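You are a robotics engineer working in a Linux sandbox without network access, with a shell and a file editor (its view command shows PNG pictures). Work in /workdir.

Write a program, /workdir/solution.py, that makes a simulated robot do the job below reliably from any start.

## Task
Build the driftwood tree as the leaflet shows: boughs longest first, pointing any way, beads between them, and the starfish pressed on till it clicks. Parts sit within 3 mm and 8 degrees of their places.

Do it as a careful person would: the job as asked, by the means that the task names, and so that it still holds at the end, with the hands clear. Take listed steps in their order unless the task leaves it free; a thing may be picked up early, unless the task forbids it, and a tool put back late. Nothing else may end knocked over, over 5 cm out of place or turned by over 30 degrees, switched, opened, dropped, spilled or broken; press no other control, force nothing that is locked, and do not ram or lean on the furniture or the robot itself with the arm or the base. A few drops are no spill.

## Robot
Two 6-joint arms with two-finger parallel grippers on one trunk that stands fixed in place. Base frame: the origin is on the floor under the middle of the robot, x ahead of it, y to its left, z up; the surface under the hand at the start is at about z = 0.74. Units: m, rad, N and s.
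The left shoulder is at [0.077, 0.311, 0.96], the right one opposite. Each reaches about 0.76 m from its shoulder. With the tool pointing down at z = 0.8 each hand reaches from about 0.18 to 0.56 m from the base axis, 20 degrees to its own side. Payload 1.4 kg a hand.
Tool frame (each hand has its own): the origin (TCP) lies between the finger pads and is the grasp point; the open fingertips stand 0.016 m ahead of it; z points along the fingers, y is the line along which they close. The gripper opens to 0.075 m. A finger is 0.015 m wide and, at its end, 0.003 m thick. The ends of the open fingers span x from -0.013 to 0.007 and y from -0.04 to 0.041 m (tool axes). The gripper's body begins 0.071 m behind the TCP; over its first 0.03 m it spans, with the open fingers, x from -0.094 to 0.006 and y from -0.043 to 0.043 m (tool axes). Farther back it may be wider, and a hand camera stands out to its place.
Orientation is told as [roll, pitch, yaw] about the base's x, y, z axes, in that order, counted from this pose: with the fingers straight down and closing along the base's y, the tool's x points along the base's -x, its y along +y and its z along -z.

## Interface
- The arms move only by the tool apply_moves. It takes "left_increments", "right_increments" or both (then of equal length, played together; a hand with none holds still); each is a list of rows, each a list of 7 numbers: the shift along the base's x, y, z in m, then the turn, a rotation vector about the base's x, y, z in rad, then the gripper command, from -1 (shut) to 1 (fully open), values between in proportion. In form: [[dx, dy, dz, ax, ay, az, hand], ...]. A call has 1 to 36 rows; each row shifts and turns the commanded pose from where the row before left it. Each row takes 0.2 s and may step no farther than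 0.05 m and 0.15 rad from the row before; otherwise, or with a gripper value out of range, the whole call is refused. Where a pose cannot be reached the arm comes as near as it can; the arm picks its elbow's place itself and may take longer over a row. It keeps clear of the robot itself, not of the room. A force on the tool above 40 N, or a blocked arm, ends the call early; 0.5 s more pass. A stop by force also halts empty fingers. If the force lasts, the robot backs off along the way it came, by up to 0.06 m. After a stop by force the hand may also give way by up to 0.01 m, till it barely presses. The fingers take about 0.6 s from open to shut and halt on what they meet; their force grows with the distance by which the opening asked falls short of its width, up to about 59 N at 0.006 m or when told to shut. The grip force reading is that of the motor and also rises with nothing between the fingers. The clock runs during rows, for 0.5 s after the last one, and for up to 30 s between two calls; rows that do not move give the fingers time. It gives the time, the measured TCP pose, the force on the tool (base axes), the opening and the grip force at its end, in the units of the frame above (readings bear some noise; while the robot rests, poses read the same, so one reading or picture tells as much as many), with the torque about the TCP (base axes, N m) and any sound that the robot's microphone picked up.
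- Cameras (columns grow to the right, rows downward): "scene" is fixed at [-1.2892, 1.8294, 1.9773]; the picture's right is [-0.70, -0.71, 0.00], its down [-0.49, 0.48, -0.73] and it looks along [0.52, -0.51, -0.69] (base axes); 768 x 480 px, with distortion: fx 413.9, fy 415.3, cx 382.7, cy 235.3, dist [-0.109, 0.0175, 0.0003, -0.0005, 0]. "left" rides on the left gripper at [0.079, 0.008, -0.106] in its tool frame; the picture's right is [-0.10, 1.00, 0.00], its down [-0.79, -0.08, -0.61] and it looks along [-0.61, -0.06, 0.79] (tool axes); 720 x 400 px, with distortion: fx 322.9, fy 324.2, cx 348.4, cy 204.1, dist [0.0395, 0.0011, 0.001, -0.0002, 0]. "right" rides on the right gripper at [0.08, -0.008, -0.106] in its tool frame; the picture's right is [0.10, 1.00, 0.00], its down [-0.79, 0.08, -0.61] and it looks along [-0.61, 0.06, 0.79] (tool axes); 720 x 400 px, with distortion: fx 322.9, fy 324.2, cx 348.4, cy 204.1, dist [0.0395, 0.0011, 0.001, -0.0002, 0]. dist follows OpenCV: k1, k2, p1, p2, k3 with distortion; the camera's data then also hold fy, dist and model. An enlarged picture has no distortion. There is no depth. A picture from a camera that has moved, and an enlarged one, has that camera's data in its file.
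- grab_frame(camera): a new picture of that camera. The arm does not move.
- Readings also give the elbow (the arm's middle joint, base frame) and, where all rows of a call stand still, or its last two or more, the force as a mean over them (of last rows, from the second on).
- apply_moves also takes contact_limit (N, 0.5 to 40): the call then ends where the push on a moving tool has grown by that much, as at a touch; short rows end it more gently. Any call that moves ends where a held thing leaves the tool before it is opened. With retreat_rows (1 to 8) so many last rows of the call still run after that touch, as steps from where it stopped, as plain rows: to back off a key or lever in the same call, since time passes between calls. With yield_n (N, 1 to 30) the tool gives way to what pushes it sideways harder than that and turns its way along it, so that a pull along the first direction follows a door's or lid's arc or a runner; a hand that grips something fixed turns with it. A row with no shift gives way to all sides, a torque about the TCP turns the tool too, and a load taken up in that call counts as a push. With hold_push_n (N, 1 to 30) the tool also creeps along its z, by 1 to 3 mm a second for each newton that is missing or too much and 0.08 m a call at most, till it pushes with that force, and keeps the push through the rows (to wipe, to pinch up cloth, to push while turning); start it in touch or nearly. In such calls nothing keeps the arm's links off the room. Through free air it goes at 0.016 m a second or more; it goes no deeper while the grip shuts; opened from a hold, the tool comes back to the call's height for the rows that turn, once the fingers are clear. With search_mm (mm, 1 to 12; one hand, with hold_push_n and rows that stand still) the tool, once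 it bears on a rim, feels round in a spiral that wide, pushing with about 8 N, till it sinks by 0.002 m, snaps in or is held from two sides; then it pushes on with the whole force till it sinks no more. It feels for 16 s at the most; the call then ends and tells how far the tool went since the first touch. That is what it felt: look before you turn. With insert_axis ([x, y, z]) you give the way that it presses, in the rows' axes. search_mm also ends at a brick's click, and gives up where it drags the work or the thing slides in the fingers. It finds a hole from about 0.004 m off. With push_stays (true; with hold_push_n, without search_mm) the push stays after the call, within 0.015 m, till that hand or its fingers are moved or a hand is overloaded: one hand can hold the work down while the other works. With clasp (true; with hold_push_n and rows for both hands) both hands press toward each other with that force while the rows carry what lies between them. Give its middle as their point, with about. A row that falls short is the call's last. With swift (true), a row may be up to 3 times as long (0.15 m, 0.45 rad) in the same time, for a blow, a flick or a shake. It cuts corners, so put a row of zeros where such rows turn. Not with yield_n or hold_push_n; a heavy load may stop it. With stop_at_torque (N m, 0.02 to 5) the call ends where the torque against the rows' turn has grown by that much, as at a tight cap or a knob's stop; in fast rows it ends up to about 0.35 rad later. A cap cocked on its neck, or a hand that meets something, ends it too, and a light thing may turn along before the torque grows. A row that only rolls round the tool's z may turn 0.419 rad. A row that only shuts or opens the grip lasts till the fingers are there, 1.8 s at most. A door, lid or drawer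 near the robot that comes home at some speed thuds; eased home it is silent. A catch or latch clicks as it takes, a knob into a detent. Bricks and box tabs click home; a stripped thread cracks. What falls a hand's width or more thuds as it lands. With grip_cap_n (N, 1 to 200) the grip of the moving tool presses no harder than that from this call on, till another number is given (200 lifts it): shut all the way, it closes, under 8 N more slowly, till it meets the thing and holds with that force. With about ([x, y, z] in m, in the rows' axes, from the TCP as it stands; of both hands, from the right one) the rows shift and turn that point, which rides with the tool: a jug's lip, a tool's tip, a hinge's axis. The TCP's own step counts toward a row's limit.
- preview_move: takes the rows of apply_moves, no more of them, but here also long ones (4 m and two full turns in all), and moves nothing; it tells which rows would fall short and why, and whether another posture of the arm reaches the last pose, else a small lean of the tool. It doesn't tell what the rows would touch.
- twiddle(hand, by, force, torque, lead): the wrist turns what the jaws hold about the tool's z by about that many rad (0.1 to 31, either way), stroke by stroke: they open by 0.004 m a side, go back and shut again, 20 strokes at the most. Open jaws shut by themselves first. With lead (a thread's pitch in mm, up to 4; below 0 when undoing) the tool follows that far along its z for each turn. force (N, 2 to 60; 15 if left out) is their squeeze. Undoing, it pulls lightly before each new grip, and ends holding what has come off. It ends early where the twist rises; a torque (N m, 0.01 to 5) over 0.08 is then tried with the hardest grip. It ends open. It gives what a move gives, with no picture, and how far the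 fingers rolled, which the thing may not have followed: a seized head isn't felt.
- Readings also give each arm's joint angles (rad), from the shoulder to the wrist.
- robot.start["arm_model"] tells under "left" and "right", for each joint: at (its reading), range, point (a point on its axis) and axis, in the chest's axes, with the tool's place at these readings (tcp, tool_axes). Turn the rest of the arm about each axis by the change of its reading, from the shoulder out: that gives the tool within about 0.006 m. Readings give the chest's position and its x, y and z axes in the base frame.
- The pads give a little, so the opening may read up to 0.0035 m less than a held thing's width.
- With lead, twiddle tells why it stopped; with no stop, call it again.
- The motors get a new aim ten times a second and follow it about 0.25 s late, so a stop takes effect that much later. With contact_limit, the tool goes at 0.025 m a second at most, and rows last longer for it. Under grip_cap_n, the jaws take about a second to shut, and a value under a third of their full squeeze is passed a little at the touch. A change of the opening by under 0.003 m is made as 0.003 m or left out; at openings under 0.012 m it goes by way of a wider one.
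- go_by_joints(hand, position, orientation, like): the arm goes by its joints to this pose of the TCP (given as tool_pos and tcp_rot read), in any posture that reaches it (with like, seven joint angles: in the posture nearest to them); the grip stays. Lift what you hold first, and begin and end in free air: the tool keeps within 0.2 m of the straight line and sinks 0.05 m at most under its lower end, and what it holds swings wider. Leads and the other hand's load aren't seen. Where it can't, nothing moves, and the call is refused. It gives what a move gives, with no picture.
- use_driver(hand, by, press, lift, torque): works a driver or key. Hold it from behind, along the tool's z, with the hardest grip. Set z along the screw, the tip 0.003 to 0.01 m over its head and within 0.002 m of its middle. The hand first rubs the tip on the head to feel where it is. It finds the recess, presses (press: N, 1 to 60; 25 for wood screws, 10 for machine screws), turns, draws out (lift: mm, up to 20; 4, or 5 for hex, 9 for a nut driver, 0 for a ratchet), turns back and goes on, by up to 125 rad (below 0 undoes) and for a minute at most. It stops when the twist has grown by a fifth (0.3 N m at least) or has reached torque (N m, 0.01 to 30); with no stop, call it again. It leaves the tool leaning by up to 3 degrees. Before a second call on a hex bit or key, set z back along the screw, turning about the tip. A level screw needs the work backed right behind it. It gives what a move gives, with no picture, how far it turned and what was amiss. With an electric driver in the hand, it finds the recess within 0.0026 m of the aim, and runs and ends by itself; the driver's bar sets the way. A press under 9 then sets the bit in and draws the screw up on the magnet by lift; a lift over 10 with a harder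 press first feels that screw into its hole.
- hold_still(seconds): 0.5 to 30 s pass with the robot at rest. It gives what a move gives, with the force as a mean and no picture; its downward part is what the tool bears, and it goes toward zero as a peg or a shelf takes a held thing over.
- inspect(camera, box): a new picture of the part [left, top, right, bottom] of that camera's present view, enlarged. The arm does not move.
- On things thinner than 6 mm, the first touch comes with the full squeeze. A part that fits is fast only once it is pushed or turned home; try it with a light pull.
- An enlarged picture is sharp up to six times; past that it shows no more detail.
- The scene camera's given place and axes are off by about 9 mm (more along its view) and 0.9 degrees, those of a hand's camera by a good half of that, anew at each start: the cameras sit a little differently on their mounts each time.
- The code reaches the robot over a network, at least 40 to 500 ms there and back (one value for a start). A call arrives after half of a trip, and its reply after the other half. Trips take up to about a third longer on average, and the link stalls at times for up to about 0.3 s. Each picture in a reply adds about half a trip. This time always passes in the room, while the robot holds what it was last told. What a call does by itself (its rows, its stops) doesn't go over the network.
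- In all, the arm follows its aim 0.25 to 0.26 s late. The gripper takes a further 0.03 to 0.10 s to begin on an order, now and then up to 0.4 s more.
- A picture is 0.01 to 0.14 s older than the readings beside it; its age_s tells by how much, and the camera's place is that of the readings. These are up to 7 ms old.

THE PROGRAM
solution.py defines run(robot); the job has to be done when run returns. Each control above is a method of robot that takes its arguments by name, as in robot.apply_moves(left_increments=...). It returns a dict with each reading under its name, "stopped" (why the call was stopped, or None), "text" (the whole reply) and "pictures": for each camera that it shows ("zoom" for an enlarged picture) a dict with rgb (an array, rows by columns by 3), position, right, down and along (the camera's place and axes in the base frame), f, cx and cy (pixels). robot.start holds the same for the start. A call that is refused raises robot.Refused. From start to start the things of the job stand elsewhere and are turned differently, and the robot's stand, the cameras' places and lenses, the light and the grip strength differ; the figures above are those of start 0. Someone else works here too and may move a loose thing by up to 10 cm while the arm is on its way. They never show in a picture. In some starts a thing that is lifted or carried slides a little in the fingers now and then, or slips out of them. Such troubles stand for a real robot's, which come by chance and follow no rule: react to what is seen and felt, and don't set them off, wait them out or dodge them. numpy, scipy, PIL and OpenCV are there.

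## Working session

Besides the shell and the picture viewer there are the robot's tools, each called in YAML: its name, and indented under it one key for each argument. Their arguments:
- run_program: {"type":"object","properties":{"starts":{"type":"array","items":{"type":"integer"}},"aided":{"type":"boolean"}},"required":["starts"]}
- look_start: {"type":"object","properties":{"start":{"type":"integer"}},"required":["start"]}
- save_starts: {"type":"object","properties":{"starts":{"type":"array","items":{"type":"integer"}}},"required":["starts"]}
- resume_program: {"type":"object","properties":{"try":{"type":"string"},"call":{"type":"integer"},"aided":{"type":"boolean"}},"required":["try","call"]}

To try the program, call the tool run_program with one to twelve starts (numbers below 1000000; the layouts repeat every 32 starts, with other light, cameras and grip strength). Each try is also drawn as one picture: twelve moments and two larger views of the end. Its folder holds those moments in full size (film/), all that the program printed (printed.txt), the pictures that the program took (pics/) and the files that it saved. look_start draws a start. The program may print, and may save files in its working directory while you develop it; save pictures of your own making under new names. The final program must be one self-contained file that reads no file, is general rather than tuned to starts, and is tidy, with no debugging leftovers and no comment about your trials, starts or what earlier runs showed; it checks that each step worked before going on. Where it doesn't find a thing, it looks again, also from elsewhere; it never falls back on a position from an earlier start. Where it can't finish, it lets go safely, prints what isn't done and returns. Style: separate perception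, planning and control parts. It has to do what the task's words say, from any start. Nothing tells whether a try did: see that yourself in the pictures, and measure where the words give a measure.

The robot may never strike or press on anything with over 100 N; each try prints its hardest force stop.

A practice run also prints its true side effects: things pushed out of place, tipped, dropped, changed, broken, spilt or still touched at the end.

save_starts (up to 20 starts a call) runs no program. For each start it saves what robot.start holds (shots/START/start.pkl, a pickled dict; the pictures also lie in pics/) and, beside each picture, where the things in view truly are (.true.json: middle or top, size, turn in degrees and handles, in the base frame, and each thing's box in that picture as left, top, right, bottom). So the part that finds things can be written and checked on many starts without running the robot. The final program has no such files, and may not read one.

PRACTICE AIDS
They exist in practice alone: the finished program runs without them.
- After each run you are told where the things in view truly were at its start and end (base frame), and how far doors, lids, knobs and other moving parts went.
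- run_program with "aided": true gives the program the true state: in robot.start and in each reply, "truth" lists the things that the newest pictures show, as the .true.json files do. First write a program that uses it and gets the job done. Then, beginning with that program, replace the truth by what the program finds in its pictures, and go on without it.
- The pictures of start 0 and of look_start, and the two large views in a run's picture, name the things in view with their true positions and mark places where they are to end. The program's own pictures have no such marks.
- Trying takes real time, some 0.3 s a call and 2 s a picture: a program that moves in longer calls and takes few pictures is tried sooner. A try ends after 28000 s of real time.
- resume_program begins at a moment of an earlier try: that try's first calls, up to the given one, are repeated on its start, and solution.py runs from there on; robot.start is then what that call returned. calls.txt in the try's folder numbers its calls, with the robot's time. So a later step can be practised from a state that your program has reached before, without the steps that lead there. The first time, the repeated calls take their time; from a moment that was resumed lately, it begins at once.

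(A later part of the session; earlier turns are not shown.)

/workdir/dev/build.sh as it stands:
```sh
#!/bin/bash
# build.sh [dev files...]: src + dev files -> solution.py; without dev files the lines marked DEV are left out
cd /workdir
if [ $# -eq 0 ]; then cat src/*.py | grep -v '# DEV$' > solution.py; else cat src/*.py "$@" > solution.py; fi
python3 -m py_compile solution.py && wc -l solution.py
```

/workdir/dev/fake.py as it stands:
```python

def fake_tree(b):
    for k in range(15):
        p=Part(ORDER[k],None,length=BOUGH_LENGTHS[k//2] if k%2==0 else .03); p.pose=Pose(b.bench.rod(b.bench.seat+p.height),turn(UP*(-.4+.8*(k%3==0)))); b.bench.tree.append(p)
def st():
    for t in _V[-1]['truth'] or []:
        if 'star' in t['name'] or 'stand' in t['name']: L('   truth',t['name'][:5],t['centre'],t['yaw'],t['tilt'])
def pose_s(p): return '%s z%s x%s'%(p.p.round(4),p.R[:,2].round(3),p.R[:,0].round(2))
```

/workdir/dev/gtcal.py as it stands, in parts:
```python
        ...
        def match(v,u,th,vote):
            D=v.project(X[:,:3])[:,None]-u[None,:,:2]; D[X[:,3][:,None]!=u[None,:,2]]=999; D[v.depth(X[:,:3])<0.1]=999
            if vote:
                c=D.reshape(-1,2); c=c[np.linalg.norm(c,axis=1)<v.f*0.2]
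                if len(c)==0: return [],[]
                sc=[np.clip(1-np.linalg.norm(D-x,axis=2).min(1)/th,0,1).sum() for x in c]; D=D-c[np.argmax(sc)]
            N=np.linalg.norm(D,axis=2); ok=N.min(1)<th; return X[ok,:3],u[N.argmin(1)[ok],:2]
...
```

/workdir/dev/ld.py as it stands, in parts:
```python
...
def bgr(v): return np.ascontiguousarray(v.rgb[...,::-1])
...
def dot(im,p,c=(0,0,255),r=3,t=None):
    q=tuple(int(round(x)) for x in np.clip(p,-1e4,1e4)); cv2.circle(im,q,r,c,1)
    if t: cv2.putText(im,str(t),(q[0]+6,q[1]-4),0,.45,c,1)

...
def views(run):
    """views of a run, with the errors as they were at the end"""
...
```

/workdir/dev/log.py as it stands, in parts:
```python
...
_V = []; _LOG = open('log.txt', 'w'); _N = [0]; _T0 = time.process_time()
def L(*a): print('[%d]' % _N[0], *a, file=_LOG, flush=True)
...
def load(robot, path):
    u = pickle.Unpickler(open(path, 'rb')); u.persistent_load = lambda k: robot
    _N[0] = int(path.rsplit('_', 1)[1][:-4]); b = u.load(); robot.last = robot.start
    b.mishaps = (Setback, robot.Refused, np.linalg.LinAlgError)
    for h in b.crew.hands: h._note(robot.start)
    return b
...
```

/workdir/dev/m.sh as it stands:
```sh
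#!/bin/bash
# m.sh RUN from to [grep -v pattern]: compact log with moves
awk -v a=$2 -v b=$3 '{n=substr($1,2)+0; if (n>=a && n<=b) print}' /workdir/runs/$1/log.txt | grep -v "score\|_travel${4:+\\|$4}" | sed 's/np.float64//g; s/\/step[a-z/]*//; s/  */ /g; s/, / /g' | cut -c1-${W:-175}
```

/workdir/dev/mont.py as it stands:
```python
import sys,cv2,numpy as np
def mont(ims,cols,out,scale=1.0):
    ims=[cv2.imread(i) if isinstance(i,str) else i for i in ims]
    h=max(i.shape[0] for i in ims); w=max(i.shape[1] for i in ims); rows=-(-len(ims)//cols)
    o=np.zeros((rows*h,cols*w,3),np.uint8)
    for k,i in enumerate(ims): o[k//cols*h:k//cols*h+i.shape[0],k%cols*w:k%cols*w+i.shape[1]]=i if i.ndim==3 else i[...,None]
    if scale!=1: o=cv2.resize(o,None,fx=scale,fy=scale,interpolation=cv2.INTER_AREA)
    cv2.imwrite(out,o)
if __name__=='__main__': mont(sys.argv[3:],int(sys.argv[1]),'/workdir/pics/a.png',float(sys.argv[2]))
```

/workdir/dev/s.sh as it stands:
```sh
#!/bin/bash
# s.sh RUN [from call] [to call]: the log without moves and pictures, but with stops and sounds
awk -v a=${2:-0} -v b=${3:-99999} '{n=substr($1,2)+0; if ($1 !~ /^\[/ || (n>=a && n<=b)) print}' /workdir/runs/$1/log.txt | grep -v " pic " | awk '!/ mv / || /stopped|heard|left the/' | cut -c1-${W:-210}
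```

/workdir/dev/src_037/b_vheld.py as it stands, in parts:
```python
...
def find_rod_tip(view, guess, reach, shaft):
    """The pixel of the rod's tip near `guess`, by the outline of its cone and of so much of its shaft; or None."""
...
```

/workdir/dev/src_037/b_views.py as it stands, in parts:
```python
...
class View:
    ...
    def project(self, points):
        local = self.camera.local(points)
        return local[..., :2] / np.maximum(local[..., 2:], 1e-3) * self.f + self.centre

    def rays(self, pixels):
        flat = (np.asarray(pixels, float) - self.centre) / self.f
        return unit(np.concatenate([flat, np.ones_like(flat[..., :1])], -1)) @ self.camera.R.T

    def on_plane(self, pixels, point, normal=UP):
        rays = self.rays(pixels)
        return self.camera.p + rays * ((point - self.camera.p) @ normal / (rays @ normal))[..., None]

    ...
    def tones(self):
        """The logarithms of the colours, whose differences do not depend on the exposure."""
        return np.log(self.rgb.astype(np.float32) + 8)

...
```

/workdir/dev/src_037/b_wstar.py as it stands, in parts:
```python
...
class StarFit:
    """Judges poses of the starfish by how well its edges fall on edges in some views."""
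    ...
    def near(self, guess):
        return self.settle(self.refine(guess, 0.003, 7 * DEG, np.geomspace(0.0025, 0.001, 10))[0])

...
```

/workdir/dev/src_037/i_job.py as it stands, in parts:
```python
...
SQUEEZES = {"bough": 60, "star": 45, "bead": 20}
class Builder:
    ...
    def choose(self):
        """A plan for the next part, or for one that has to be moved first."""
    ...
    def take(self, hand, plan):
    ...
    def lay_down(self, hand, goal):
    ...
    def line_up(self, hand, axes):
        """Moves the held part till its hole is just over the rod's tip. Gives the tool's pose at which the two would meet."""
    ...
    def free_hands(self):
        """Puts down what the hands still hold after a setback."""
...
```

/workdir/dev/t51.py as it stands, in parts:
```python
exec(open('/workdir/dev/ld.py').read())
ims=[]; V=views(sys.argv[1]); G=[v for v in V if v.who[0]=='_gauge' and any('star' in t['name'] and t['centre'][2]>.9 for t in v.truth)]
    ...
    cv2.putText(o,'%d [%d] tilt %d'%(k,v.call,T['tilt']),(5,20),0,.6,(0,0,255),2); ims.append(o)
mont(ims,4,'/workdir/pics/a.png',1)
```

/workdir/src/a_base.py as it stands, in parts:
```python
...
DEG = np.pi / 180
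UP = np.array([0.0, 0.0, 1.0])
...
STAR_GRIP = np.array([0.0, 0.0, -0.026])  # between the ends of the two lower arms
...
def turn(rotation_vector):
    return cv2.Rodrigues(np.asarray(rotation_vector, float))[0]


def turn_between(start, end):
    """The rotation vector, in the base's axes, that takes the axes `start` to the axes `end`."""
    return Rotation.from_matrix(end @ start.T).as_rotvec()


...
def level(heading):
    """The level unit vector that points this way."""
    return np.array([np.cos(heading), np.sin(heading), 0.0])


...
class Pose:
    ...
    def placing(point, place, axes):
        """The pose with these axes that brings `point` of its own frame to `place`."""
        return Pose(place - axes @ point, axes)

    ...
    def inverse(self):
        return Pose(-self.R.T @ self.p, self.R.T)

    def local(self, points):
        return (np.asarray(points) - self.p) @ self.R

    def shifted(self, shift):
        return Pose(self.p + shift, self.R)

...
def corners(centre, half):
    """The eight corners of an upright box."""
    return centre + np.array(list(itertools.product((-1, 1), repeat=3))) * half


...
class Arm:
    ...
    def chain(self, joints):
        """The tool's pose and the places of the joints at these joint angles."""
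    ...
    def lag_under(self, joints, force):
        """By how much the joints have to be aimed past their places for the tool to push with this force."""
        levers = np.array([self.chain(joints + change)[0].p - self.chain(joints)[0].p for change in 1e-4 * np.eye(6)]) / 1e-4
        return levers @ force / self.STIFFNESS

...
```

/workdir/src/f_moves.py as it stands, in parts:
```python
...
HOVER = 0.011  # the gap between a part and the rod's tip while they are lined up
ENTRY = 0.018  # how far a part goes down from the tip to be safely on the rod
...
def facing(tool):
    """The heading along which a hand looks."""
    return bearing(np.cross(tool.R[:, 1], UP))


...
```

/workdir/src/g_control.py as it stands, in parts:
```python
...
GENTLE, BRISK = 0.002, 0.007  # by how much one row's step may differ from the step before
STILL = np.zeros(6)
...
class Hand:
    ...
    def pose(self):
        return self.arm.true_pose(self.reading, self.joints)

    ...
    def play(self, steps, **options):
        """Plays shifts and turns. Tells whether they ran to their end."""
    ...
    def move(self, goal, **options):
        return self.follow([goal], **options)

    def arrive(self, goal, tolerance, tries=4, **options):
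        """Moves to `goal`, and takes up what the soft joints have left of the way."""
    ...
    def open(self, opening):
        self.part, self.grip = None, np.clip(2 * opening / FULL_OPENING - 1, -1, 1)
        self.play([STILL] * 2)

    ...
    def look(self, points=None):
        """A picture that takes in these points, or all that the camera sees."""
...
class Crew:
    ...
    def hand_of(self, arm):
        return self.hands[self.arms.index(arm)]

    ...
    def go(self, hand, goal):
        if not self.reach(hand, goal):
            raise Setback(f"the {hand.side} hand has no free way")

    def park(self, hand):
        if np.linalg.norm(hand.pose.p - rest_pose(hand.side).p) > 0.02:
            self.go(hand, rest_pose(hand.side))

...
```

resume_program:
  try: "023_start0"
  call: 66
  aided: true

```text
start 0: the program ran to its end; ended at 526 s after 140 calls; force stops 0; side effects: none; picture: runs/039_start0/film.png
truly, at the start (base frame, m): driftwood bough middle [0.532, -0.185, 0.755], turned 5.0 degrees; teal glass bead middle [0.513, 0.291, 0.754], turned -92.0 degrees; driftwood bough middle [0.524, 0.464, 0.755], turned -4.0 degrees; teal glass bead middle [0.454, -0.132, 0.754], turned -87.0 degrees; driftwood bough middle [0.547, 0.348, 0.755], turned -1.0 degrees; teal glass bead middle [0.432, 0.41, 0.754], turned -92.0 degrees; driftwood bough middle [0.562, -0.068, 0.755], turned 5.0 degrees; green glass bead middle [0.441, -0.075, 0.754], turned -87.0 degrees; driftwood bough middle [0.574, -0.125, 0.755], turned 1.0 degrees; green glass bead middle [0.426, 0.352, 0.754], turned -92.0 degrees; driftwood bough middle [0.577, 0.404, 0.755], turned -1.0 degrees; white glass bead middle [0.487, 0.408, 0.754],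 turned -92.0 degrees; driftwood bough middle [0.585, -0.009, 0.755], turned 5.0 degrees; white glass bead middle [0.459, 0.289, 0.754], turned -12.0 degrees; driftwood bough middle [0.59, 0.288, 0.755], turned -4.0 degrees; starfish topper middle [0.43, -0.014, 0.756], turned -100.0 degrees
truly, at the end (base frame, m): driftwood bough middle [0.532, -0.185, 0.755], turned 5.0 degrees; teal glass bead middle [0.513, 0.291, 0.754], turned -92.0 degrees; driftwood bough middle [0.524, 0.464, 0.755], turned -4.0 degrees; driftwood bough middle [0.547, 0.348, 0.755], turned -1.0 degrees; teal glass bead middle [0.432, 0.41, 0.754], turned -92.0 degrees; driftwood bough middle [0.562, -0.068, 0.755], turned 5.0 degrees; driftwood bough middle [0.574, -0.125, 0.755], turned 1.0 degrees; green glass bead middle [0.426, 0.352, 0.754], turned -92.0 degrees; driftwood bough middle [0.577, 0.404, 0.755], turned -1.0 degrees; white glass bead middle [0.487, 0.408, 0.754], turned -92.0 degrees; driftwood bough middle [0.585, -0.009, 0.755], turned 5.0 degrees; white glass bead middle [0.459, 0.289, 0.754], turned -12.0 degrees; driftwood bough middle [0.59, 0.288, 0.755], turned -4.0 degrees; starfish topper middle [0.508, 0.145, 1.005], turned 90.0 degrees; stone tree stand middle [0.508, 0.145, 0.862], turned -90.0 degrees; right driftwood board middle [0.528, -0.099, 0.744], turned -87.0 degrees
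Traceback (most recent call last):
  File "solution.py", line 2248, in run
    try: (globals().get('dev_run') or _run)(rec)
         ~~~~~~~~~~~~~~~~~~~~~~~~~~~~~~~~~~^^^^^
  File "solution.py", line 2181, in dev_run
    b.free_hands(); plan=b.choose(); hand=b.crew.hand_of(plan.arm); SQUEEZES['star']=10
                         ~~~~~~~~^^
  File "solution.py", line 1943, in choose
    for part in bench.wanted():
                ~~~~~~~~~~~~^^
  File "solution.py", line 1101, in wanted
    if self.next_kind == "bough":
       ^^^^^^^^^^^^^^
  File "solution.py", line 1051, in next_kind
    return ORDER[len(self.tree)]
           ~~~~~^^^^^^^^^^^^^^^^
IndexError: list index out of range
```

```bash
cd /workdir && grep "==\|SETBACK\|Trace\|Error" runs/039_start0/log.txt | sed 's/  */ /g' | cut -c1-200
```

```text
[84] == relay 0.0426
[125] == (0, 0) true 4 77.0 | depth 13.8 1.006 4 77.0 0.0421 | depth 14.5 1.006 5 77.0 0.0421
[166] == (0, -8) true 9 78.0 | depth 3.8 1.017 12 78.0 0.0416 | depth 3.7 1.017 12 78.0 0.0416
[203] == (0, 8) true 8 86.0 | depth 6.3 1.014 11 87.0 0.0409 | depth 6.6 1.015 11 87.0 0.0409
[204] SETBACK the left hand was stopped: stopped in row 7 (left hand): the held thing left the tool; the commanded pose is now the measured one
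[206] Traceback (most recent call last):
 if self.next_kind == "bough":
IndexError: list index out of range
```

```bash
cd /workdir && cat > dev/e20.py <<'E'

def true_star():
    return next((t for t in _V[-1]['truth'] or [] if 'star' in t['name']),None)
def righted(arm,axes,*a): return axes
def held_star_axes(m,g): return g.R
def own(hand):
    g=hand.pose@hand.held; view=hand.look(corners(g.p-UP*.002,[.042]*3)); pose,score=StarFit([view]).near(g); _V[-1]['held']=hand.held
    L('== own %.2f'%score,'turn',(turn_between(g.R,pose.R)@g.R/DEG).round(1),'lean',(pose.R[2,:2]/DEG).round(1),'true',true_star()['tilt'],'shift',(g.local(pose@STAR_GRIP)-STAR_GRIP).round(4)*1e3)
    hand.held=Pose.placing(STAR_GRIP,hand.held@STAR_GRIP,hand.pose.R.T@pose.R)
def dev_run(robot):
    b=load(robot,'/workdir/runs/023_start0/state_66.pkl'); fake_tree(b); bench=b.bench; rnd=np.random.default_rng(1); arms=b.crew.arms; b.surveyed=True; bench.tip_certain=True
    for p in bench.parts: p.failures=[]; p.votes=collections.Counter([p.kind])
    n=0
    while n<7 and len(bench.tree)<16:
        try:
            b.free_hands(); plan=b.choose(); hand=b.crew.hand_of(plan.arm); SQUEEZES['star']=15
            if plan.on_rod: plan.grasp=Pose(plan.grasp.p+[0,rnd.uniform(-.003,.003)*(n>0),0],plan.grasp.R)
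            b.take(hand,plan); w=hand.opening
            if not plan.on_rod: L('== relay',w); b.lay_down(hand,plan.goal); continue
            n+=1; R=(plan.goal@hand.held.inverse()).R
            meeting=Pose.placing(hand.mouth,bench.tip,R); b.crew.go(hand,meeting.shifted(UP*3*HOVER)); hand.arrive(meeting.shifted(UP*2.5*HOVER),np.array([.002,.002,.004]),2)
            L('== dy',plan.grasp.p[1]); own(hand); R=turn(np.cross(R@hand.held.R[:,2],UP))@R; meeting=Pose.placing(hand.mouth,bench.tip,R); hand.arrive(meeting.shifted(UP*1.5*HOVER),np.array([.002,.002,.004]),2); own(hand)
            meeting=b.line_up(hand,R); t=true_star(); o=[]
            hand.move(meeting.shifted(-UP*ENTRY),contact_limit=6,pace=GENTLE/2); hand.other.look(corners(bench.tip,[.04]*3)); u=true_star()
            o+=['| depth %.1f'%((meeting.p-hand.pose.p)[2]*1e3),u['centre'][2],u['tilt'],u['yaw'],hand.opening]
            L('== true',t['tilt'],t['yaw'],*o)
            hand.arrive(meeting.shifted(UP*3*HOVER),.004); b.crew.park(hand.other); b.lay_down(hand,hand.part.pose)
        except Setback as e: L('SETBACK',e); n+=.34
E
dev/build.sh dev/fake.py dev/e20.py dev/log.py
```

```text
2259 solution.py
```

resume_program:
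  try: "023_start0"
  call: 66
  aided: true

```text
start 0: the program ran to its end; ended at 998 s after 323 calls; force stops 0; side effects: none; picture: runs/040_start0/film.png
truly, at the start (base frame, m): driftwood bough middle [0.532, -0.185, 0.755], turned 5.0 degrees; teal glass bead middle [0.513, 0.291, 0.754], turned -92.0 degrees; driftwood bough middle [0.524, 0.464, 0.755], turned -4.0 degrees; teal glass bead middle [0.454, -0.132, 0.754], turned -87.0 degrees; driftwood bough middle [0.547, 0.348, 0.755], turned -1.0 degrees; teal glass bead middle [0.432, 0.41, 0.754], turned -92.0 degrees; driftwood bough middle [0.562, -0.068, 0.755], turned 5.0 degrees; green glass bead middle [0.441, -0.075, 0.754], turned -87.0 degrees; driftwood bough middle [0.574, -0.125, 0.755], turned 1.0 degrees; green glass bead middle [0.426, 0.352, 0.754], turned -92.0 degrees; driftwood bough middle [0.577, 0.404, 0.755], turned -1.0 degrees; white glass bead middle [0.487, 0.408, 0.754], turned -92.0 degrees; driftwood bough middle [0.585, -0.009, 0.755], turned 5.0 degrees; white glass bead middle [0.459, 0.289, 0.754], turned -12.0 degrees; driftwood bough middle [0.59, 0.288, 0.755], turned -4.0 degrees; starfish topper middle [0.43, -0.014, 0.756], turned -100.0 degrees
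truly, at the end (base frame, m): driftwood bough middle [0.532, -0.185, 0.755], turned 5.0 degrees; teal glass bead middle [0.513, 0.291, 0.754], turned -92.0 degrees; driftwood bough middle [0.524, 0.464, 0.755], turned -4.0 degrees; teal glass bead middle [0.454, -0.132, 0.754], turned -87.0 degrees; driftwood bough middle [0.547, 0.348, 0.755], turned -1.0 degrees; teal glass bead middle [0.432, 0.41, 0.754], turned -92.0 degrees; driftwood bough middle [0.562, -0.068, 0.755], turned 5.0 degrees; green glass bead middle [0.441, -0.075, 0.754], turned -87.0 degrees; driftwood bough middle [0.574, -0.125, 0.755], turned 1.0 degrees; green glass bead middle [0.426, 0.352, 0.754], turned -92.0 degrees; driftwood bough middle [0.577, 0.404, 0.755], turned -1.0 degrees; white glass bead middle [0.487, 0.408, 0.754], turned -92.0 degrees; driftwood bough middle [0.585, -0.009, 0.755], turned 5.0 degrees; white glass bead middle [0.459, 0.289, 0.754], turned -12.0 degrees; driftwood bough middle [0.59, 0.288, 0.755], turned -4.0 degrees; starfish topper middle [0.358, -0.004, 0.748], turned 114.0 degrees
```

```bash
cd /workdir && grep "==\|SETBACK\|Trace\|Error" runs/040_start0/log.txt | sed 's/  */ /g' | cut -c1-200
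```

```text
[84] == relay 0.0421
[107] == dy 0.0
[108] == own 0.67 turn [1.9 1.7 7.5] lean [-1.9 2. ] true 3 shift [ 3.5 -1.4 -3.2]
[110] == own 0.68 turn [-0.1 -0.4 -1.1] lean [0.1 0.1] true 1 shift [ 4. -2. -3.4]
[121] == true 0 76.0 | depth 3.7 1.017 2 76.0 0.0421
[150] == dy 0.002702782177955612
[151] == own 0.67 turn [6.3 0.5 6.3] lean [-0.4 6.1] true 7 shift [ 4.3 -1.5 -2.5]
[153] == own 0.67 turn [-0.1 0.1 -0.3] lean [-0.1 0.3] true 1 shift [ 4.1 -1.5 -2. ]
[164] == true 1 75.0 | depth 15.1 1.005 1 76.0 0.0419
[191] == dy -0.0021350423236821976
[192] == own 0.68 turn [1.6 2.4 6.2] lean [-2.3 1.6] true 2 shift [ 3. -1.2 -2.2]
[194] == own 0.69 turn [-0.1 -0.7 -0.7] lean [ 1. -0.] true 1 shift [ 4.1 -1.6 -2.7]
[205] == true 1 75.0 | depth 3.4 1.018 2 75.0 0.0421
[234] == dy 0.0026918966828234636
[235] == own 0.68 turn [3.8 1.6 2.8] lean [-1.4 3.6] true 4 shift [ 3.8 -0.5 -3.3]
[237] == own 0.68 turn [ 0.1 -0.1 -0. ] lean [0.2 0.4] true 1 shift [ 4.2 0. -3. ]
[248] == true 1 71.0 | depth 9.8 1.011 1 71.0 0.0421
[278] == dy -0.0011290112879370872
[279] == own 0.67 turn [ 4.3 -0.5 8. ] lean [0.4 4.2] true 4 shift [ 1. -0.7 -2.1]
[281] == own 0.68 turn [-0.1 0.1 -0.4] lean [0.2 0.6] true 2 shift [ 0.5 -0.8 -1.9]
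[293] == true 2 76.0 | depth 2.2 1.02 1 75.0 0.0421
[321] == dy -0.000460041306164546
[322] == own 0.67 turn [4. 1.8 6.6] lean [-1.8 3.9] true 4 shift [ 2.2 -0.8 -2.6]
[324] == own 0.67 turn [-0.1 -1.1 -0.2] lean [1.3 0.5] true 1 shift [ 4.1 -1.5 -3.2]
[336] == true 1 76.0 | depth 5.3 1.016 2 76.0 0.0421
[365] == dy 0.0019662155629226507
[366] == own 0.68 turn [ 5.7 0.3 -7.9] lean [-1. 5.4] true 5 shift [ 2.5 0.8 -1.3]
[368] == own 0.68 turn [0.1 0.4 0. ] lean [-0.2 0.6] true 1 shift [ 2.5 0.7 -1.5]
[379] == true 1 61.0 | depth 15.7 1.005 0 61.0 0.0414
```

```bash
cd /workdir && cat > dev/t52.py <<'E'
exec(open('/workdir/dev/ld.py').read())
ims=[]; V=views(sys.argv[1]); I=[v.n for v in V if v.who[0]=='dev_run']
for k in eval(sys.argv[2]):
  for v in V[I[k]-2:I[k]+1]:
    P=np.array([.508,.145,.987]); c=v.project(P); im=bgr(v).copy(); r=v.f*.022/np.linalg.norm(P-v.camera.p)
    M=np.array([[-110/r,0,110+c[0]*110/r],[0,-110/r,110+c[1]*110/r]]); o=cv2.warpAffine(im,M,(220,220),flags=cv2.INTER_CUBIC); o=(255*(o/255.)**.6).astype(np.uint8)
    for p,col in getattr(v,'dots',[]): dot(o,M@np.r_[p,1],col,2)
    cv2.putText(o,'%d [%d]'%(k,v.call),(5,20),0,.6,(0,0,255),1); ims.append(o)
mont(ims,6,'/workdir/pics/a.png',1)
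E
python3 dev/t52.py 040_start0 "[0,1,2,4,5,6]"; W=160 dev/m.sh 040_start0 284 293 " pic "
```

```text
[285] gauge right hd 95 tip off [-0.5 -0.8 1.8] way [ 0.6 0.7 15.4] m -2.0 -2.4
[285] offset [-1.5916 3.0434 14.0294]
[285] truth ('topper' [0.508 0.147 1.035] 75.0 2)
[286] mv l 4 arrive/line_up d [ 1.4 -3.2 0. ] p [0.4943 0.1456 1.0239] F [-0.6 0.2 -0.2] w 0.0421 15.9
[287] mv l 4 arrive/line_up d [ 0.7 -0.9 0. ] p [0.495 0.1448 1.024] F [0.1 0.2 -0.6] w 0.0421 16.1
[289] gauge right hd 95 tip off [ 0.6 0. -0. ] way [ 0.1 0.1 12.6] m 0.0 0.2
[291] gauge right hd 46 tip off [ 0.1 1.2 -2.4] way [ 0.1 -0. 12.8] m 0.2 0.2
[291] offset [ 0.1192 -0.2758 12.8774]
[291] truth ('topper' [0.509 0.144 1.033] 76.0 2)
[292] mv l 14 dev_run/run d [ -0.3 0.3 -31.2] p [0.4972 0.1434 1.009] F [-2.0 1.0 2.1] w 0.0421 15.8
[293] == true 2 76.0 | depth 2.2 1.02 1 75.0 0.0421
```

View /workdir/pics/a.png

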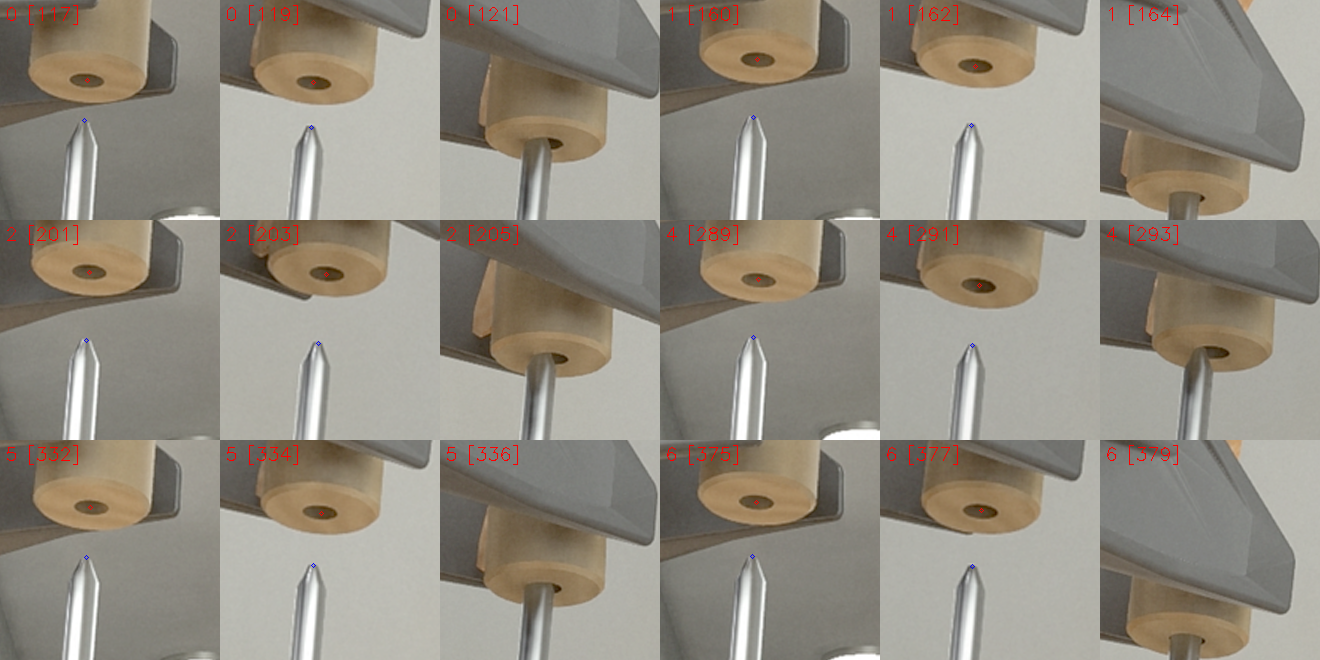

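```bash
cd /workdir && cat > dev/t53.py <<'E'
import re,sys,glob,numpy as np,collections
D=collections.defaultdict(list)
for run in sorted(sum((glob.glob('/workdir/runs/%s_start*'%r) for r in sys.argv[1:]),[])):
    prev=''
    for l in open(run+'/log.txt'):
        m=re.match(r'\[(\d+)\] plan (\d+) (\w+).*(left|right) (True|False)',l)
        if m: kind=m[3] if m[3] in('star','bough') else 'bead'; side=m[4][0]
        if '] offset' in l: prev='offset'
        m=re.match(r'\[(\d+)\] lower \[(.*)\]',l)
        if m and prev=='offset':
            v=np.array(m[2].split(),float); D[kind,side].append(v); prev=''
            if v[2]>6.5: print(run[-8:],m[1],kind,side,v.round(1),end='; ')
print()
for k,v in sorted(D.items()):
    v=np.array(v); ok=v[v[:,2]<6.5]; print(k,len(v),len(v)-len(ok),ok.mean(0).round(1),ok.std(0).round(1),np.hypot(ok[:,0],ok[:,1]).max().round(1))
E
python3 dev/t53.py 036 037; grep -B0 "mv l .* dev_run/run\|arrive/line_up" runs/040_start0/log.txt | grep -B1 "dev_run/run" | grep -v "^--" | sed 's/  */ /g' | cut -c1-110 | head -16
```

```text
_start33 559 star r [ 1.6  0.8 10.3]; _start36 580 star l [1.9 0.9 7.2]; _start40 525 star r [1.5 1.7 7.3]; _start67 85 bough r [ 0.  -0.2 20.8]; _start74 573 star r [1.4 1.2 6.9]; _start46 520 star r [-1.5 -0.7 12.4]; _start46 526 star r [ 0.2  0.8 11.6]; _start67 582 star r [-0.   0.3  9. ]; _start67 603 star r [-0.4  0.3 11.2]; 
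('bead', 'l') 101 0 [-0.1 -0.   1.3] [0.5 0.5 1.4] 1.5
('bead', 'r') 10 0 [-0.  0.  0.] [0.3 0.4 1.3] 0.7
('bough', 'l') 93 0 [-0.1  0.1  1.8] [0.4 0.4 1.1] 1.7
('bough', 'r') 34 1 [-0.  -0.   0.1] [0.4 0.5 2.1] 1.1
('star', 'l') 4 1 [0.1 0.5 2.9] [0.4 0.4 0.6] 1.1
('star', 'r') 12 7 [0.5 0.  4.1] [0.5 0.6 1.1] 1.5
[120] mv l 13 dev_run/run d [ -0.4 -0.7 -27.8] p [0.4982, 0.1429, 1.0068] F [-1.4, 0.7, 1.0] w 0.0421 15.4
[163] mv l 14 dev_run/run d [ -0.1 -0.5 -31.2] p [0.4966, 0.144, 0.9935] F [-0.8, -0.3, 0.9] w 0.0419 15.1
[204] mv l 14 dev_run/run d [ -0.1 0.3 -33.2] p [0.4989, 0.1431, 1.0061] F [-1.8, 1.1, 2.7] w 0.0421 16.4
[247] mv l 13 dev_run/run d [ -0.5 -0.6 -28.2] p [0.4971, 0.1452, 0.9995] F [-3.6, 1.3, 0.8] w 0.0421 15.9
[292] mv l 14 dev_run/run d [ -0.3 0.3 -31.2] p [0.4972, 0.1434, 1.009] F [-2.0, 1.0, 2.1] w 0.0421 15.8
[335] mv l 13 dev_run/run d [ -0.1 0.7 -29.2] p [0.4982, 0.1446, 1.0058] F [-2.4, 0.4, 1.7] w 0.0421 14.8
[378] mv l 14 dev_run/run d [ -0.2 0.9 -29.8] p [0.4956, 0.1467, 0.9929] F [-0.7, -0.4, 1.1] w 0.0414 15.6
```

```bash
cd /workdir && grep -n "def lag_under" -A10 src/a_base.py | cut -c1-160 && python3 - <<'E'
s=open('/workdir/dev/e20.py').read()
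a=s.index("            meeting=b.line_up"); z=s.index("            hand.arrive(meeting.shifted(UP*3*HOVER),.004)")
s=s[:a]+'''            for k in range(4):
                hand.arrive(meeting.shifted(UP*1.5*HOVER),np.array([.002,.002,.004]),2); meeting=b.line_up(hand,R); o=[]; off=level(rnd.uniform(0,7))*rnd.uniform(0,.001); meeting=meeting.shifted(off); goal=meeting.shifted(-UP*ENTRY); f=level(facing(goal)); g=np.cross(UP,f)
                def note(t):
                    d=meeting.p-hand.pose.p; o.append('| %s %.1f (%.1f %.1f) F %.1f %.1f'%(t,d[2]*1e3,-d@f*1e3,-d@g*1e3,hand.force@f,hand.force[2])); return d[2]>.011
                hand.move(goal,contact_limit=6,pace=GENTLE/2); ok=note('S0')
                for st in (('S1','S2'),('S2','S1'),('S3','S2'),('S4','S2'))[k]:
                    if ok: break
                    if st=='S1':
                        one=hand.arm.chain(hand.joints+hand.arm.lag_under(hand.joints,-UP))[0]; zero=hand.arm.chain(hand.joints)[0]; d=one.p-zero.p; push=(hand.pose.p-goal.p)[2]/-d[2]
                        step=np.r_[d*push*[1,1,0],turn_between(zero.R,one.R)*push]; o.append('<%.1f %.1f>'%(step[:3]@f*1e3,np.linalg.norm(step[3:])/DEG)); hand.play([step/4]*4+[STILL]); ok=note(st); hand.play([-step/4]*4+[STILL]); ok=note('back')
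                    if st=='S2':
                        P=[np.zeros(3)]+[.004*min(1,(i+1)/6)*level(facing(goal)+np.pi+i*np.pi/4) for i in range(17)]+[np.zeros(3)]; hand.play([np.r_[q-p,0,0,0] for p,q in zip(P,P[1:])]+[STILL]); ok=note(st)
                    if st=='S3':
                        hand.play([np.r_[-f*.001,0,0,0]]*4+[STILL]); ok=note(st)
                    if st=='S4':
                        hand.move(goal.shifted(UP*(hand.pose.p-goal.p))); ok=note(st)
                L('==',*o); hand.move(meeting.shifted(UP*2*HOVER))
'''+s[z:]
s=s.replace("while n<7","while n<5").replace("    L('== own","    L(' own").replace("L('== dy',plan.grasp.p[1]); ","")
open('/workdir/dev/e21.py','w').write(s)
E
dev/build.sh dev/fake.py dev/e21.py dev/log.py
```

```text
262:    def lag_under(self, joints, force):
263-        """By how much the joints have to be aimed past their places for the tool to push with this force."""
264-        levers = np.array([self.chain(joints + change)[0].p - self.chain(joints)[0].p for change in 1e-4 * np.eye(6)]) / 1e-4
265-        return levers @ force / self.STIFFNESS
266-
267-    def _offset(self, pose, joints, offsets):
268-        return self.chain(joints + offsets)[0] @ self.chain(joints)[0].inverse() @ pose
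269-
270-    def true_pose(self, reading, joints):
271-        return self.misplacement @ self._offset(reading, joints, self.offsets(joints))
272-
2272 solution.py
```

resume_program:
  try: "023_start0"
  call: 66

```text
start 0: the program ran to its end; ended at 261 s after 42 calls; force stops 0; side effects: tree star is still touched; picture: runs/041_start0/film.png
truly, at the start (base frame, m): driftwood bough middle [0.532, -0.185, 0.755], turned 5.0 degrees; teal glass bead middle [0.513, 0.291, 0.754], turned -92.0 degrees; driftwood bough middle [0.524, 0.464, 0.755], turned -4.0 degrees; teal glass bead middle [0.454, -0.132, 0.754], turned -87.0 degrees; driftwood bough middle [0.547, 0.348, 0.755], turned -1.0 degrees; teal glass bead middle [0.432, 0.41, 0.754], turned -92.0 degrees; driftwood bough middle [0.562, -0.068, 0.755], turned 5.0 degrees; green glass bead middle [0.441, -0.075, 0.754], turned -87.0 degrees; driftwood bough middle [0.574, -0.125, 0.755], turned 1.0 degrees; green glass bead middle [0.426, 0.352, 0.754], turned -92.0 degrees; driftwood bough middle [0.577, 0.404, 0.755], turned -1.0 degrees; white glass bead middle [0.487, 0.408, 0.754], turned -92.0 degrees; driftwood bough middle [0.585, -0.009, 0.755], turned 5.0 degrees; white glass bead middle [0.459, 0.289, 0.754], turned -12.0 degrees; driftwood bough middle [0.59, 0.288, 0.755], turned -4.0 degrees; starfish topper middle [0.43, -0.014, 0.756], turned -100.0 degrees
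truly, at the end (base frame, m): driftwood bough middle [0.532, -0.185, 0.755], turned 5.0 degrees; teal glass bead middle [0.513, 0.291, 0.754], turned -92.0 degrees; driftwood bough middle [0.524, 0.464, 0.755], turned -4.0 degrees; teal glass bead middle [0.454, -0.132, 0.754], turned -87.0 degrees; driftwood bough middle [0.547, 0.348, 0.755], turned -1.0 degrees; teal glass bead middle [0.432, 0.41, 0.754], turned -92.0 degrees; driftwood bough middle [0.562, -0.068, 0.755], turned 5.0 degrees; green glass bead middle [0.441, -0.075, 0.754], turned -87.0 degrees; driftwood bough middle [0.574, -0.125, 0.755], turned 1.0 degrees; green glass bead middle [0.426, 0.352, 0.754], turned -92.0 degrees; driftwood bough middle [0.577, 0.404, 0.755], turned -1.0 degrees; white glass bead middle [0.487, 0.408, 0.754], turned -92.0 degrees; driftwood bough middle [0.585, -0.009, 0.755], turned 5.0 degrees; white glass bead middle [0.459, 0.289, 0.754], turned -12.0 degrees; driftwood bough middle [0.59, 0.288, 0.755], turned -4.0 degrees; starfish topper middle [0.506, 0.149, 1.052], turned 77.0 degrees
~~~~~~~~~~~~~~~~~~~~~~~~~~~^^^^^
  File "solution.py", line 2191, in dev_run
    own(hand); R=turn(np.cross(R@hand.held.R[:,2],UP))@R; meeting=Pose.placing(hand.mouth,bench.tip,R); hand.arrive(meeting.shifted(UP*1.5*HOVER),np.array([.002,.002,.004]),2); own(hand)
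    ~~~^^^^^^
  File "solution.py", line 2177, in own
    L(' own %.2f'%score,'turn',(turn_between(g.R,pose.R)@g.R/DEG).round(1),'lean',(pose.R[2,:2]/DEG).round(1),'true',true_star()['tilt'],'shift',(g.local(pose@STAR_GRIP)-STAR_GRIP).round(4)*1e3)
                                                                                                                     ~~~~~~~~~~~^^^^^^^^
TypeError: 'NoneType' object is not subscriptable
```

resume_program:
  try: "023_start0"
  call: 66
  aided: true

```text
start 0: the program ran to its end; ended at 1112 s after 357 calls; force stops 0; side effects: none; picture: runs/042_start0/film.png
truly, at the start (base frame, m): driftwood bough middle [0.532, -0.185, 0.755], turned 5.0 degrees; teal glass bead middle [0.513, 0.291, 0.754], turned -92.0 degrees; driftwood bough middle [0.524, 0.464, 0.755], turned -4.0 degrees; teal glass bead middle [0.454, -0.132, 0.754], turned -87.0 degrees; driftwood bough middle [0.547, 0.348, 0.755], turned -1.0 degrees; teal glass bead middle [0.432, 0.41, 0.754], turned -92.0 degrees; driftwood bough middle [0.562, -0.068, 0.755], turned 5.0 degrees; green glass bead middle [0.441, -0.075, 0.754], turned -87.0 degrees; driftwood bough middle [0.574, -0.125, 0.755], turned 1.0 degrees; green glass bead middle [0.426, 0.352, 0.754], turned -92.0 degrees; driftwood bough middle [0.577, 0.404, 0.755], turned -1.0 degrees; white glass bead middle [0.487, 0.408, 0.754], turned -92.0 degrees; driftwood bough middle [0.585, -0.009, 0.755], turned 5.0 degrees; white glass bead middle [0.459, 0.289, 0.754], turned -12.0 degrees; driftwood bough middle [0.59, 0.288, 0.755], turned -4.0 degrees; starfish topper middle [0.43, -0.014, 0.756], turned -100.0 degrees
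truly, at the end (base frame, m): driftwood bough middle [0.532, -0.185, 0.755], turned 5.0 degrees; teal glass bead middle [0.513, 0.291, 0.754], turned -92.0 degrees; driftwood bough middle [0.524, 0.464, 0.755], turned -4.0 degrees; teal glass bead middle [0.454, -0.132, 0.754], turned -87.0 degrees; driftwood bough middle [0.547, 0.348, 0.755], turned -1.0 degrees; teal glass bead middle [0.432, 0.41, 0.754], turned -92.0 degrees; driftwood bough middle [0.562, -0.068, 0.755], turned 5.0 degrees; green glass bead middle [0.441, -0.075, 0.754], turned -87.0 degrees; driftwood bough middle [0.574, -0.125, 0.755], turned 1.0 degrees; green glass bead middle [0.426, 0.352, 0.754], turned -92.0 degrees; driftwood bough middle [0.577, 0.404, 0.755], turned -1.0 degrees; white glass bead middle [0.487, 0.408, 0.754], turned -92.0 degrees; driftwood bough middle [0.585, -0.009, 0.755], turned 5.0 degrees; white glass bead middle [0.459, 0.289, 0.754], turned -12.0 degrees; driftwood bough middle [0.59, 0.288, 0.755], turned -4.0 degrees; starfish topper middle [0.351, 0.006, 0.748], turned 113.0 degrees
```

```bash
cd /workdir && grep "==\|SETBACK\|Trace\|Error" runs/042_start0/log.txt | sed 's/  */ /g' | cut -c1-200
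```

```text
[84] == relay 0.0423
[124] == | S0 10.7 (1.3 -0.1) F -2.2 2.0 <-1.3 1.4> | S1 14.7 (-0.3 -0.4) F 0.9 -0.4 | back 15.2 (1.0 -0.0) F -2.7 0.7
[137] == | S0 3.6 (1.9 -0.1) F -2.5 1.5 | S2 15.2 (-0.2 0.2) F -1.4 0.0
[143] == | S0 15.1 (1.0 -0.0) F -1.6 0.8
[154] == | S0 15.1 (0.3 -0.2) F 0.6 0.5
[196] == | S0 5.2 (2.4 0.6) F -2.5 2.6 <-1.9 2.4> | S1 12.2 (-1.2 1.4) F -0.3 -0.2 | back 15.5 (0.2 0.1) F -1.2 1.3
[207] == | S0 15.6 (0.4 -1.0) F 1.4 0.2
[216] == | S0 15.1 (-0.1 -0.5) F 0.4 1.3
[222] == | S0 8.3 (0.6 0.3) F -1.2 1.5 | S4 14.0 (-0.5 -0.5) F 1.1 -0.2
[264] == | S0 4.4 (1.9 -0.1) F -3.1 2.1 <-2.3 2.6> | S1 14.1 (-1.0 -0.3) F 1.9 -0.6 | back 15.4 (0.2 -0.1) F -1.6 0.1
[270] == | S0 12.1 (0.4 0.0) F -0.0 0.7
[277] == | S0 3.5 (1.9 -0.2) F -2.5 0.8 | S3 7.5 (-1.0 -0.5) F 0.0 0.1 | S2 13.4 (-2.9 -1.7) F 1.6 0.2
[284] == | S0 1.9 (2.9 0.3) F -2.2 2.0 | S4 5.8 (0.6 0.0) F -1.6 0.3 | S2 13.7 (-1.2 -0.6) F 1.1 -0.1
[327] == | S0 4.1 (2.4 -0.0) F -2.5 1.3 <-2.2 2.6> | S1 11.5 (-0.8 -0.8) F 0.9 -1.7 | back 15.4 (0.7 -0.8) F -2.0 0.9
[334] == | S0 5.9 (1.2 -0.3) F -2.2 1.0 | S2 13.6 (-0.4 -0.7) F 0.0 -1.1
[341] == | S0 5.8 (1.1 0.4) F -1.5 1.0 | S3 8.1 (-1.0 0.1) F 2.7 -0.5 | S2 11.7 (-3.5 -0.9) F 1.2 -0.9
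[352] == | S0 15.2 (0.2 0.1) F -0.7 0.4
[395] == | S0 15.8 (0.6 0.3) F -1.1 1.2
[400] == | S0 12.5 (-0.3 -0.3) F -0.4 0.6
[408] == | S0 4.3 (1.6 -1.1) F -1.2 1.0 | S3 8.7 (-0.7 -0.4) F 0.6 0.6 | S2 13.2 (-3.8 -1.8) F 0.9 0.7
[414] == | S0 5.3 (1.4 -0.5) F -2.6 2.2 | S4 11.5 (0.0 -0.9) F 1.6 -1.0
```

```bash
cd /workdir
sed -n 1,22p src/b_vheld.py | cut -c1-170; sed -n 56,62p src/b_vheld.py | cut -c1-170; cat > dev/t54.py <<'E'
exec(open('/workdir/dev/ld.py').read())
V=views('037_start37'); tip=np.array([.5117,.0452,.985]); ims=[]
def best_pixel(view,sheet,resp,reach,least):
    global R_; R_=resp; r=_bp(view,sheet,resp,reach,-1); S.append(sheet); return r
exec(open('/workdir/src/b_vheld.py').read().split('def best_pixel')[1].split('\n\n\n')[0].join(['def _bp','']))
L=lambda *a: print(*a,end=' '); S=[]
for i in (140,142,144,141):
    v=V[i]
    for shaft in (.006,.003):
        p=find_rod_tip(v,tip,.02,shaft); print(i,shaft,((v.on_plane(p,tip,v.rays(p))-tip)*1e3).round(1))
    im=np.ascontiguousarray((np.exp(S[-1].tones-S[-1].tones.max())*255).clip(0,255).astype(np.uint8)[...,::-1]); ims.append(im[60:260,60:190])
mont(ims,4,'/workdir/pics/a.png',2.2)
E
python3 dev/t54.py
```

```text
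def facing_sheet(view, centre, half, step):
    """An upright patch of a view, square to the line of sight."""
    sight = unit(centre - view.camera.p)
    right = unit(np.cross(sight, UP))
    return Sheet(view, centre, np.cross(sight, right), right, half, step, hidden=[])


def mean_over(image, area):
    return cv2.filter2D(image, -1, (area / area.sum()).astype(np.float32), borderType=cv2.BORDER_REPLICATE)


def best_pixel(view, sheet, response, reach, threshold):
    """Where a response is highest within `reach` of the sheet's middle; None if it stays under the threshold."""
    response = response * (np.hypot(*np.meshgrid(sheet.v, sheet.u)) < reach)
    'L' in globals() and L('    score %.2f / %.2f' % (response.max(), threshold))  # DEV
    if response.max() < threshold:
        return None
    return view.project(sheet.place(*np.unravel_index(response.argmax(), response.shape)))


        sectors = np.arctan2(high / squash, right) // (60 * DEG) % 6
        rim = np.array([mean_over(tones, far & ~near & (sectors == k)) for k in range(6)])
        pit = np.array([mean_over(tones[..., 0], inner & ~core & (sectors == k)) for k in range(6)])
        response = np.maximum(response, (rim[..., 0] - pit).min(0) - np.ptp(rim, axis=0) @ [0.3, 0.5])
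    return best_pixel(view, sheet, response, reach, 0.11)


    score 0.25 / -1.00 140 0.006 [ 0.1 -0.5 -0.7]
    score 0.31 / -1.00 140 0.003 [ 0.1 -0.5 -0.6]
    score 0.17 / -1.00 142 0.006 [ -2.2 -11.1 -10.8]
    score 0.22 / -1.00 142 0.003 [ 0.4 -0.  -0.9]
    score 0.16 / -1.00 144 0.006 [-0.9 -1.6 -0.9]
    score 0.19 / -1.00 144 0.003 [-0.  -1.5 -2.4]
    score 0.37 / -1.00 141 0.006 [-1.2 -0.9 -2.2]
    score 0.37 / -1.00 141 0.003 [-1.2 -1.  -2.4]
```

View /workdir/pics/a.png

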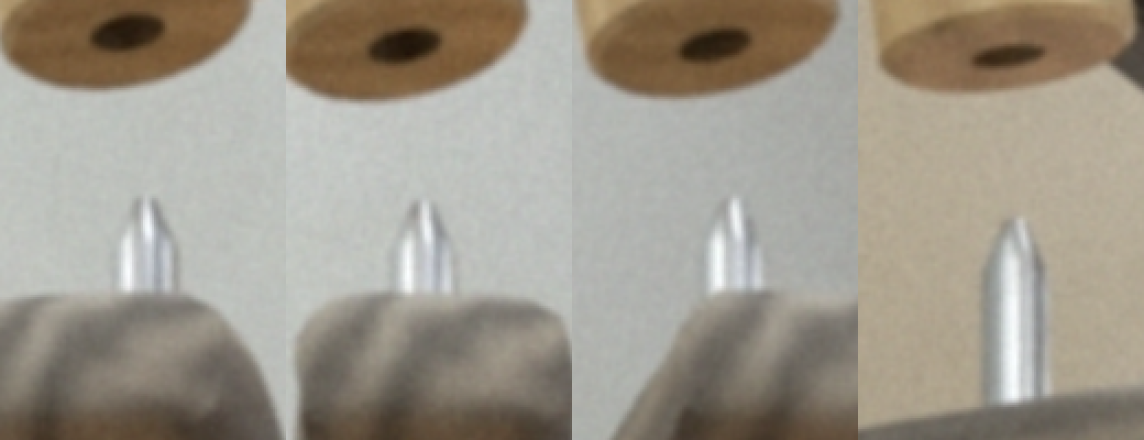

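```bash
cd /workdir && grep -h "tip off" runs/03[67]_start*/log.txt | sed 's/.*tip off \[//; s/\].*//' | awk '{print int(sqrt($1*$1+$2*$2+$3*$3))}' | sort -n | uniq -c | tr '\n' ';' | tr -s ' '; echo; grep -h "/ 0.30" runs/03[67]_start*/log.txt | awk '{printf "%.2f\n", int($3*20)/20}' | sort -n | uniq -c | tr '\n' ';' | tr -s ' '; echo; grep -h "/ 0.11" runs/03[67]_start*/log.txt | awk '{printf "%.2f\n", int($3*20)/20}' | sort -n | uniq -c | tr '\n' ';' | tr -s ' '; echo;  W=170 dev/s.sh 037_start43 0 75 | grep -v score | cut -c1-130 | head -30
```

```text
 229 0; 305 1; 259 2; 80 3; 30 4; 14 5; 1 6; 1 7; 1 10;
 1 0.10; 12 0.15; 4 0.20; 7 0.25; 21 0.30; 75 0.35; 166 0.40; 190 0.45; 228 0.50; 174 0.55; 134 0.60; 6 0.65; 38 0.70; 5 0.75;
 1 0.05; 9 0.10; 21 0.15; 38 0.20; 64 0.25; 54 0.30; 62 0.35; 83 0.40; 73 0.45; 93 0.50; 103 0.55; 127 0.60; 70 0.65; 66 0.70; 36 0.75; 16 0.80; 5 0.85; 1 0.90;
[58] SETBACK the right hand has no free way
```

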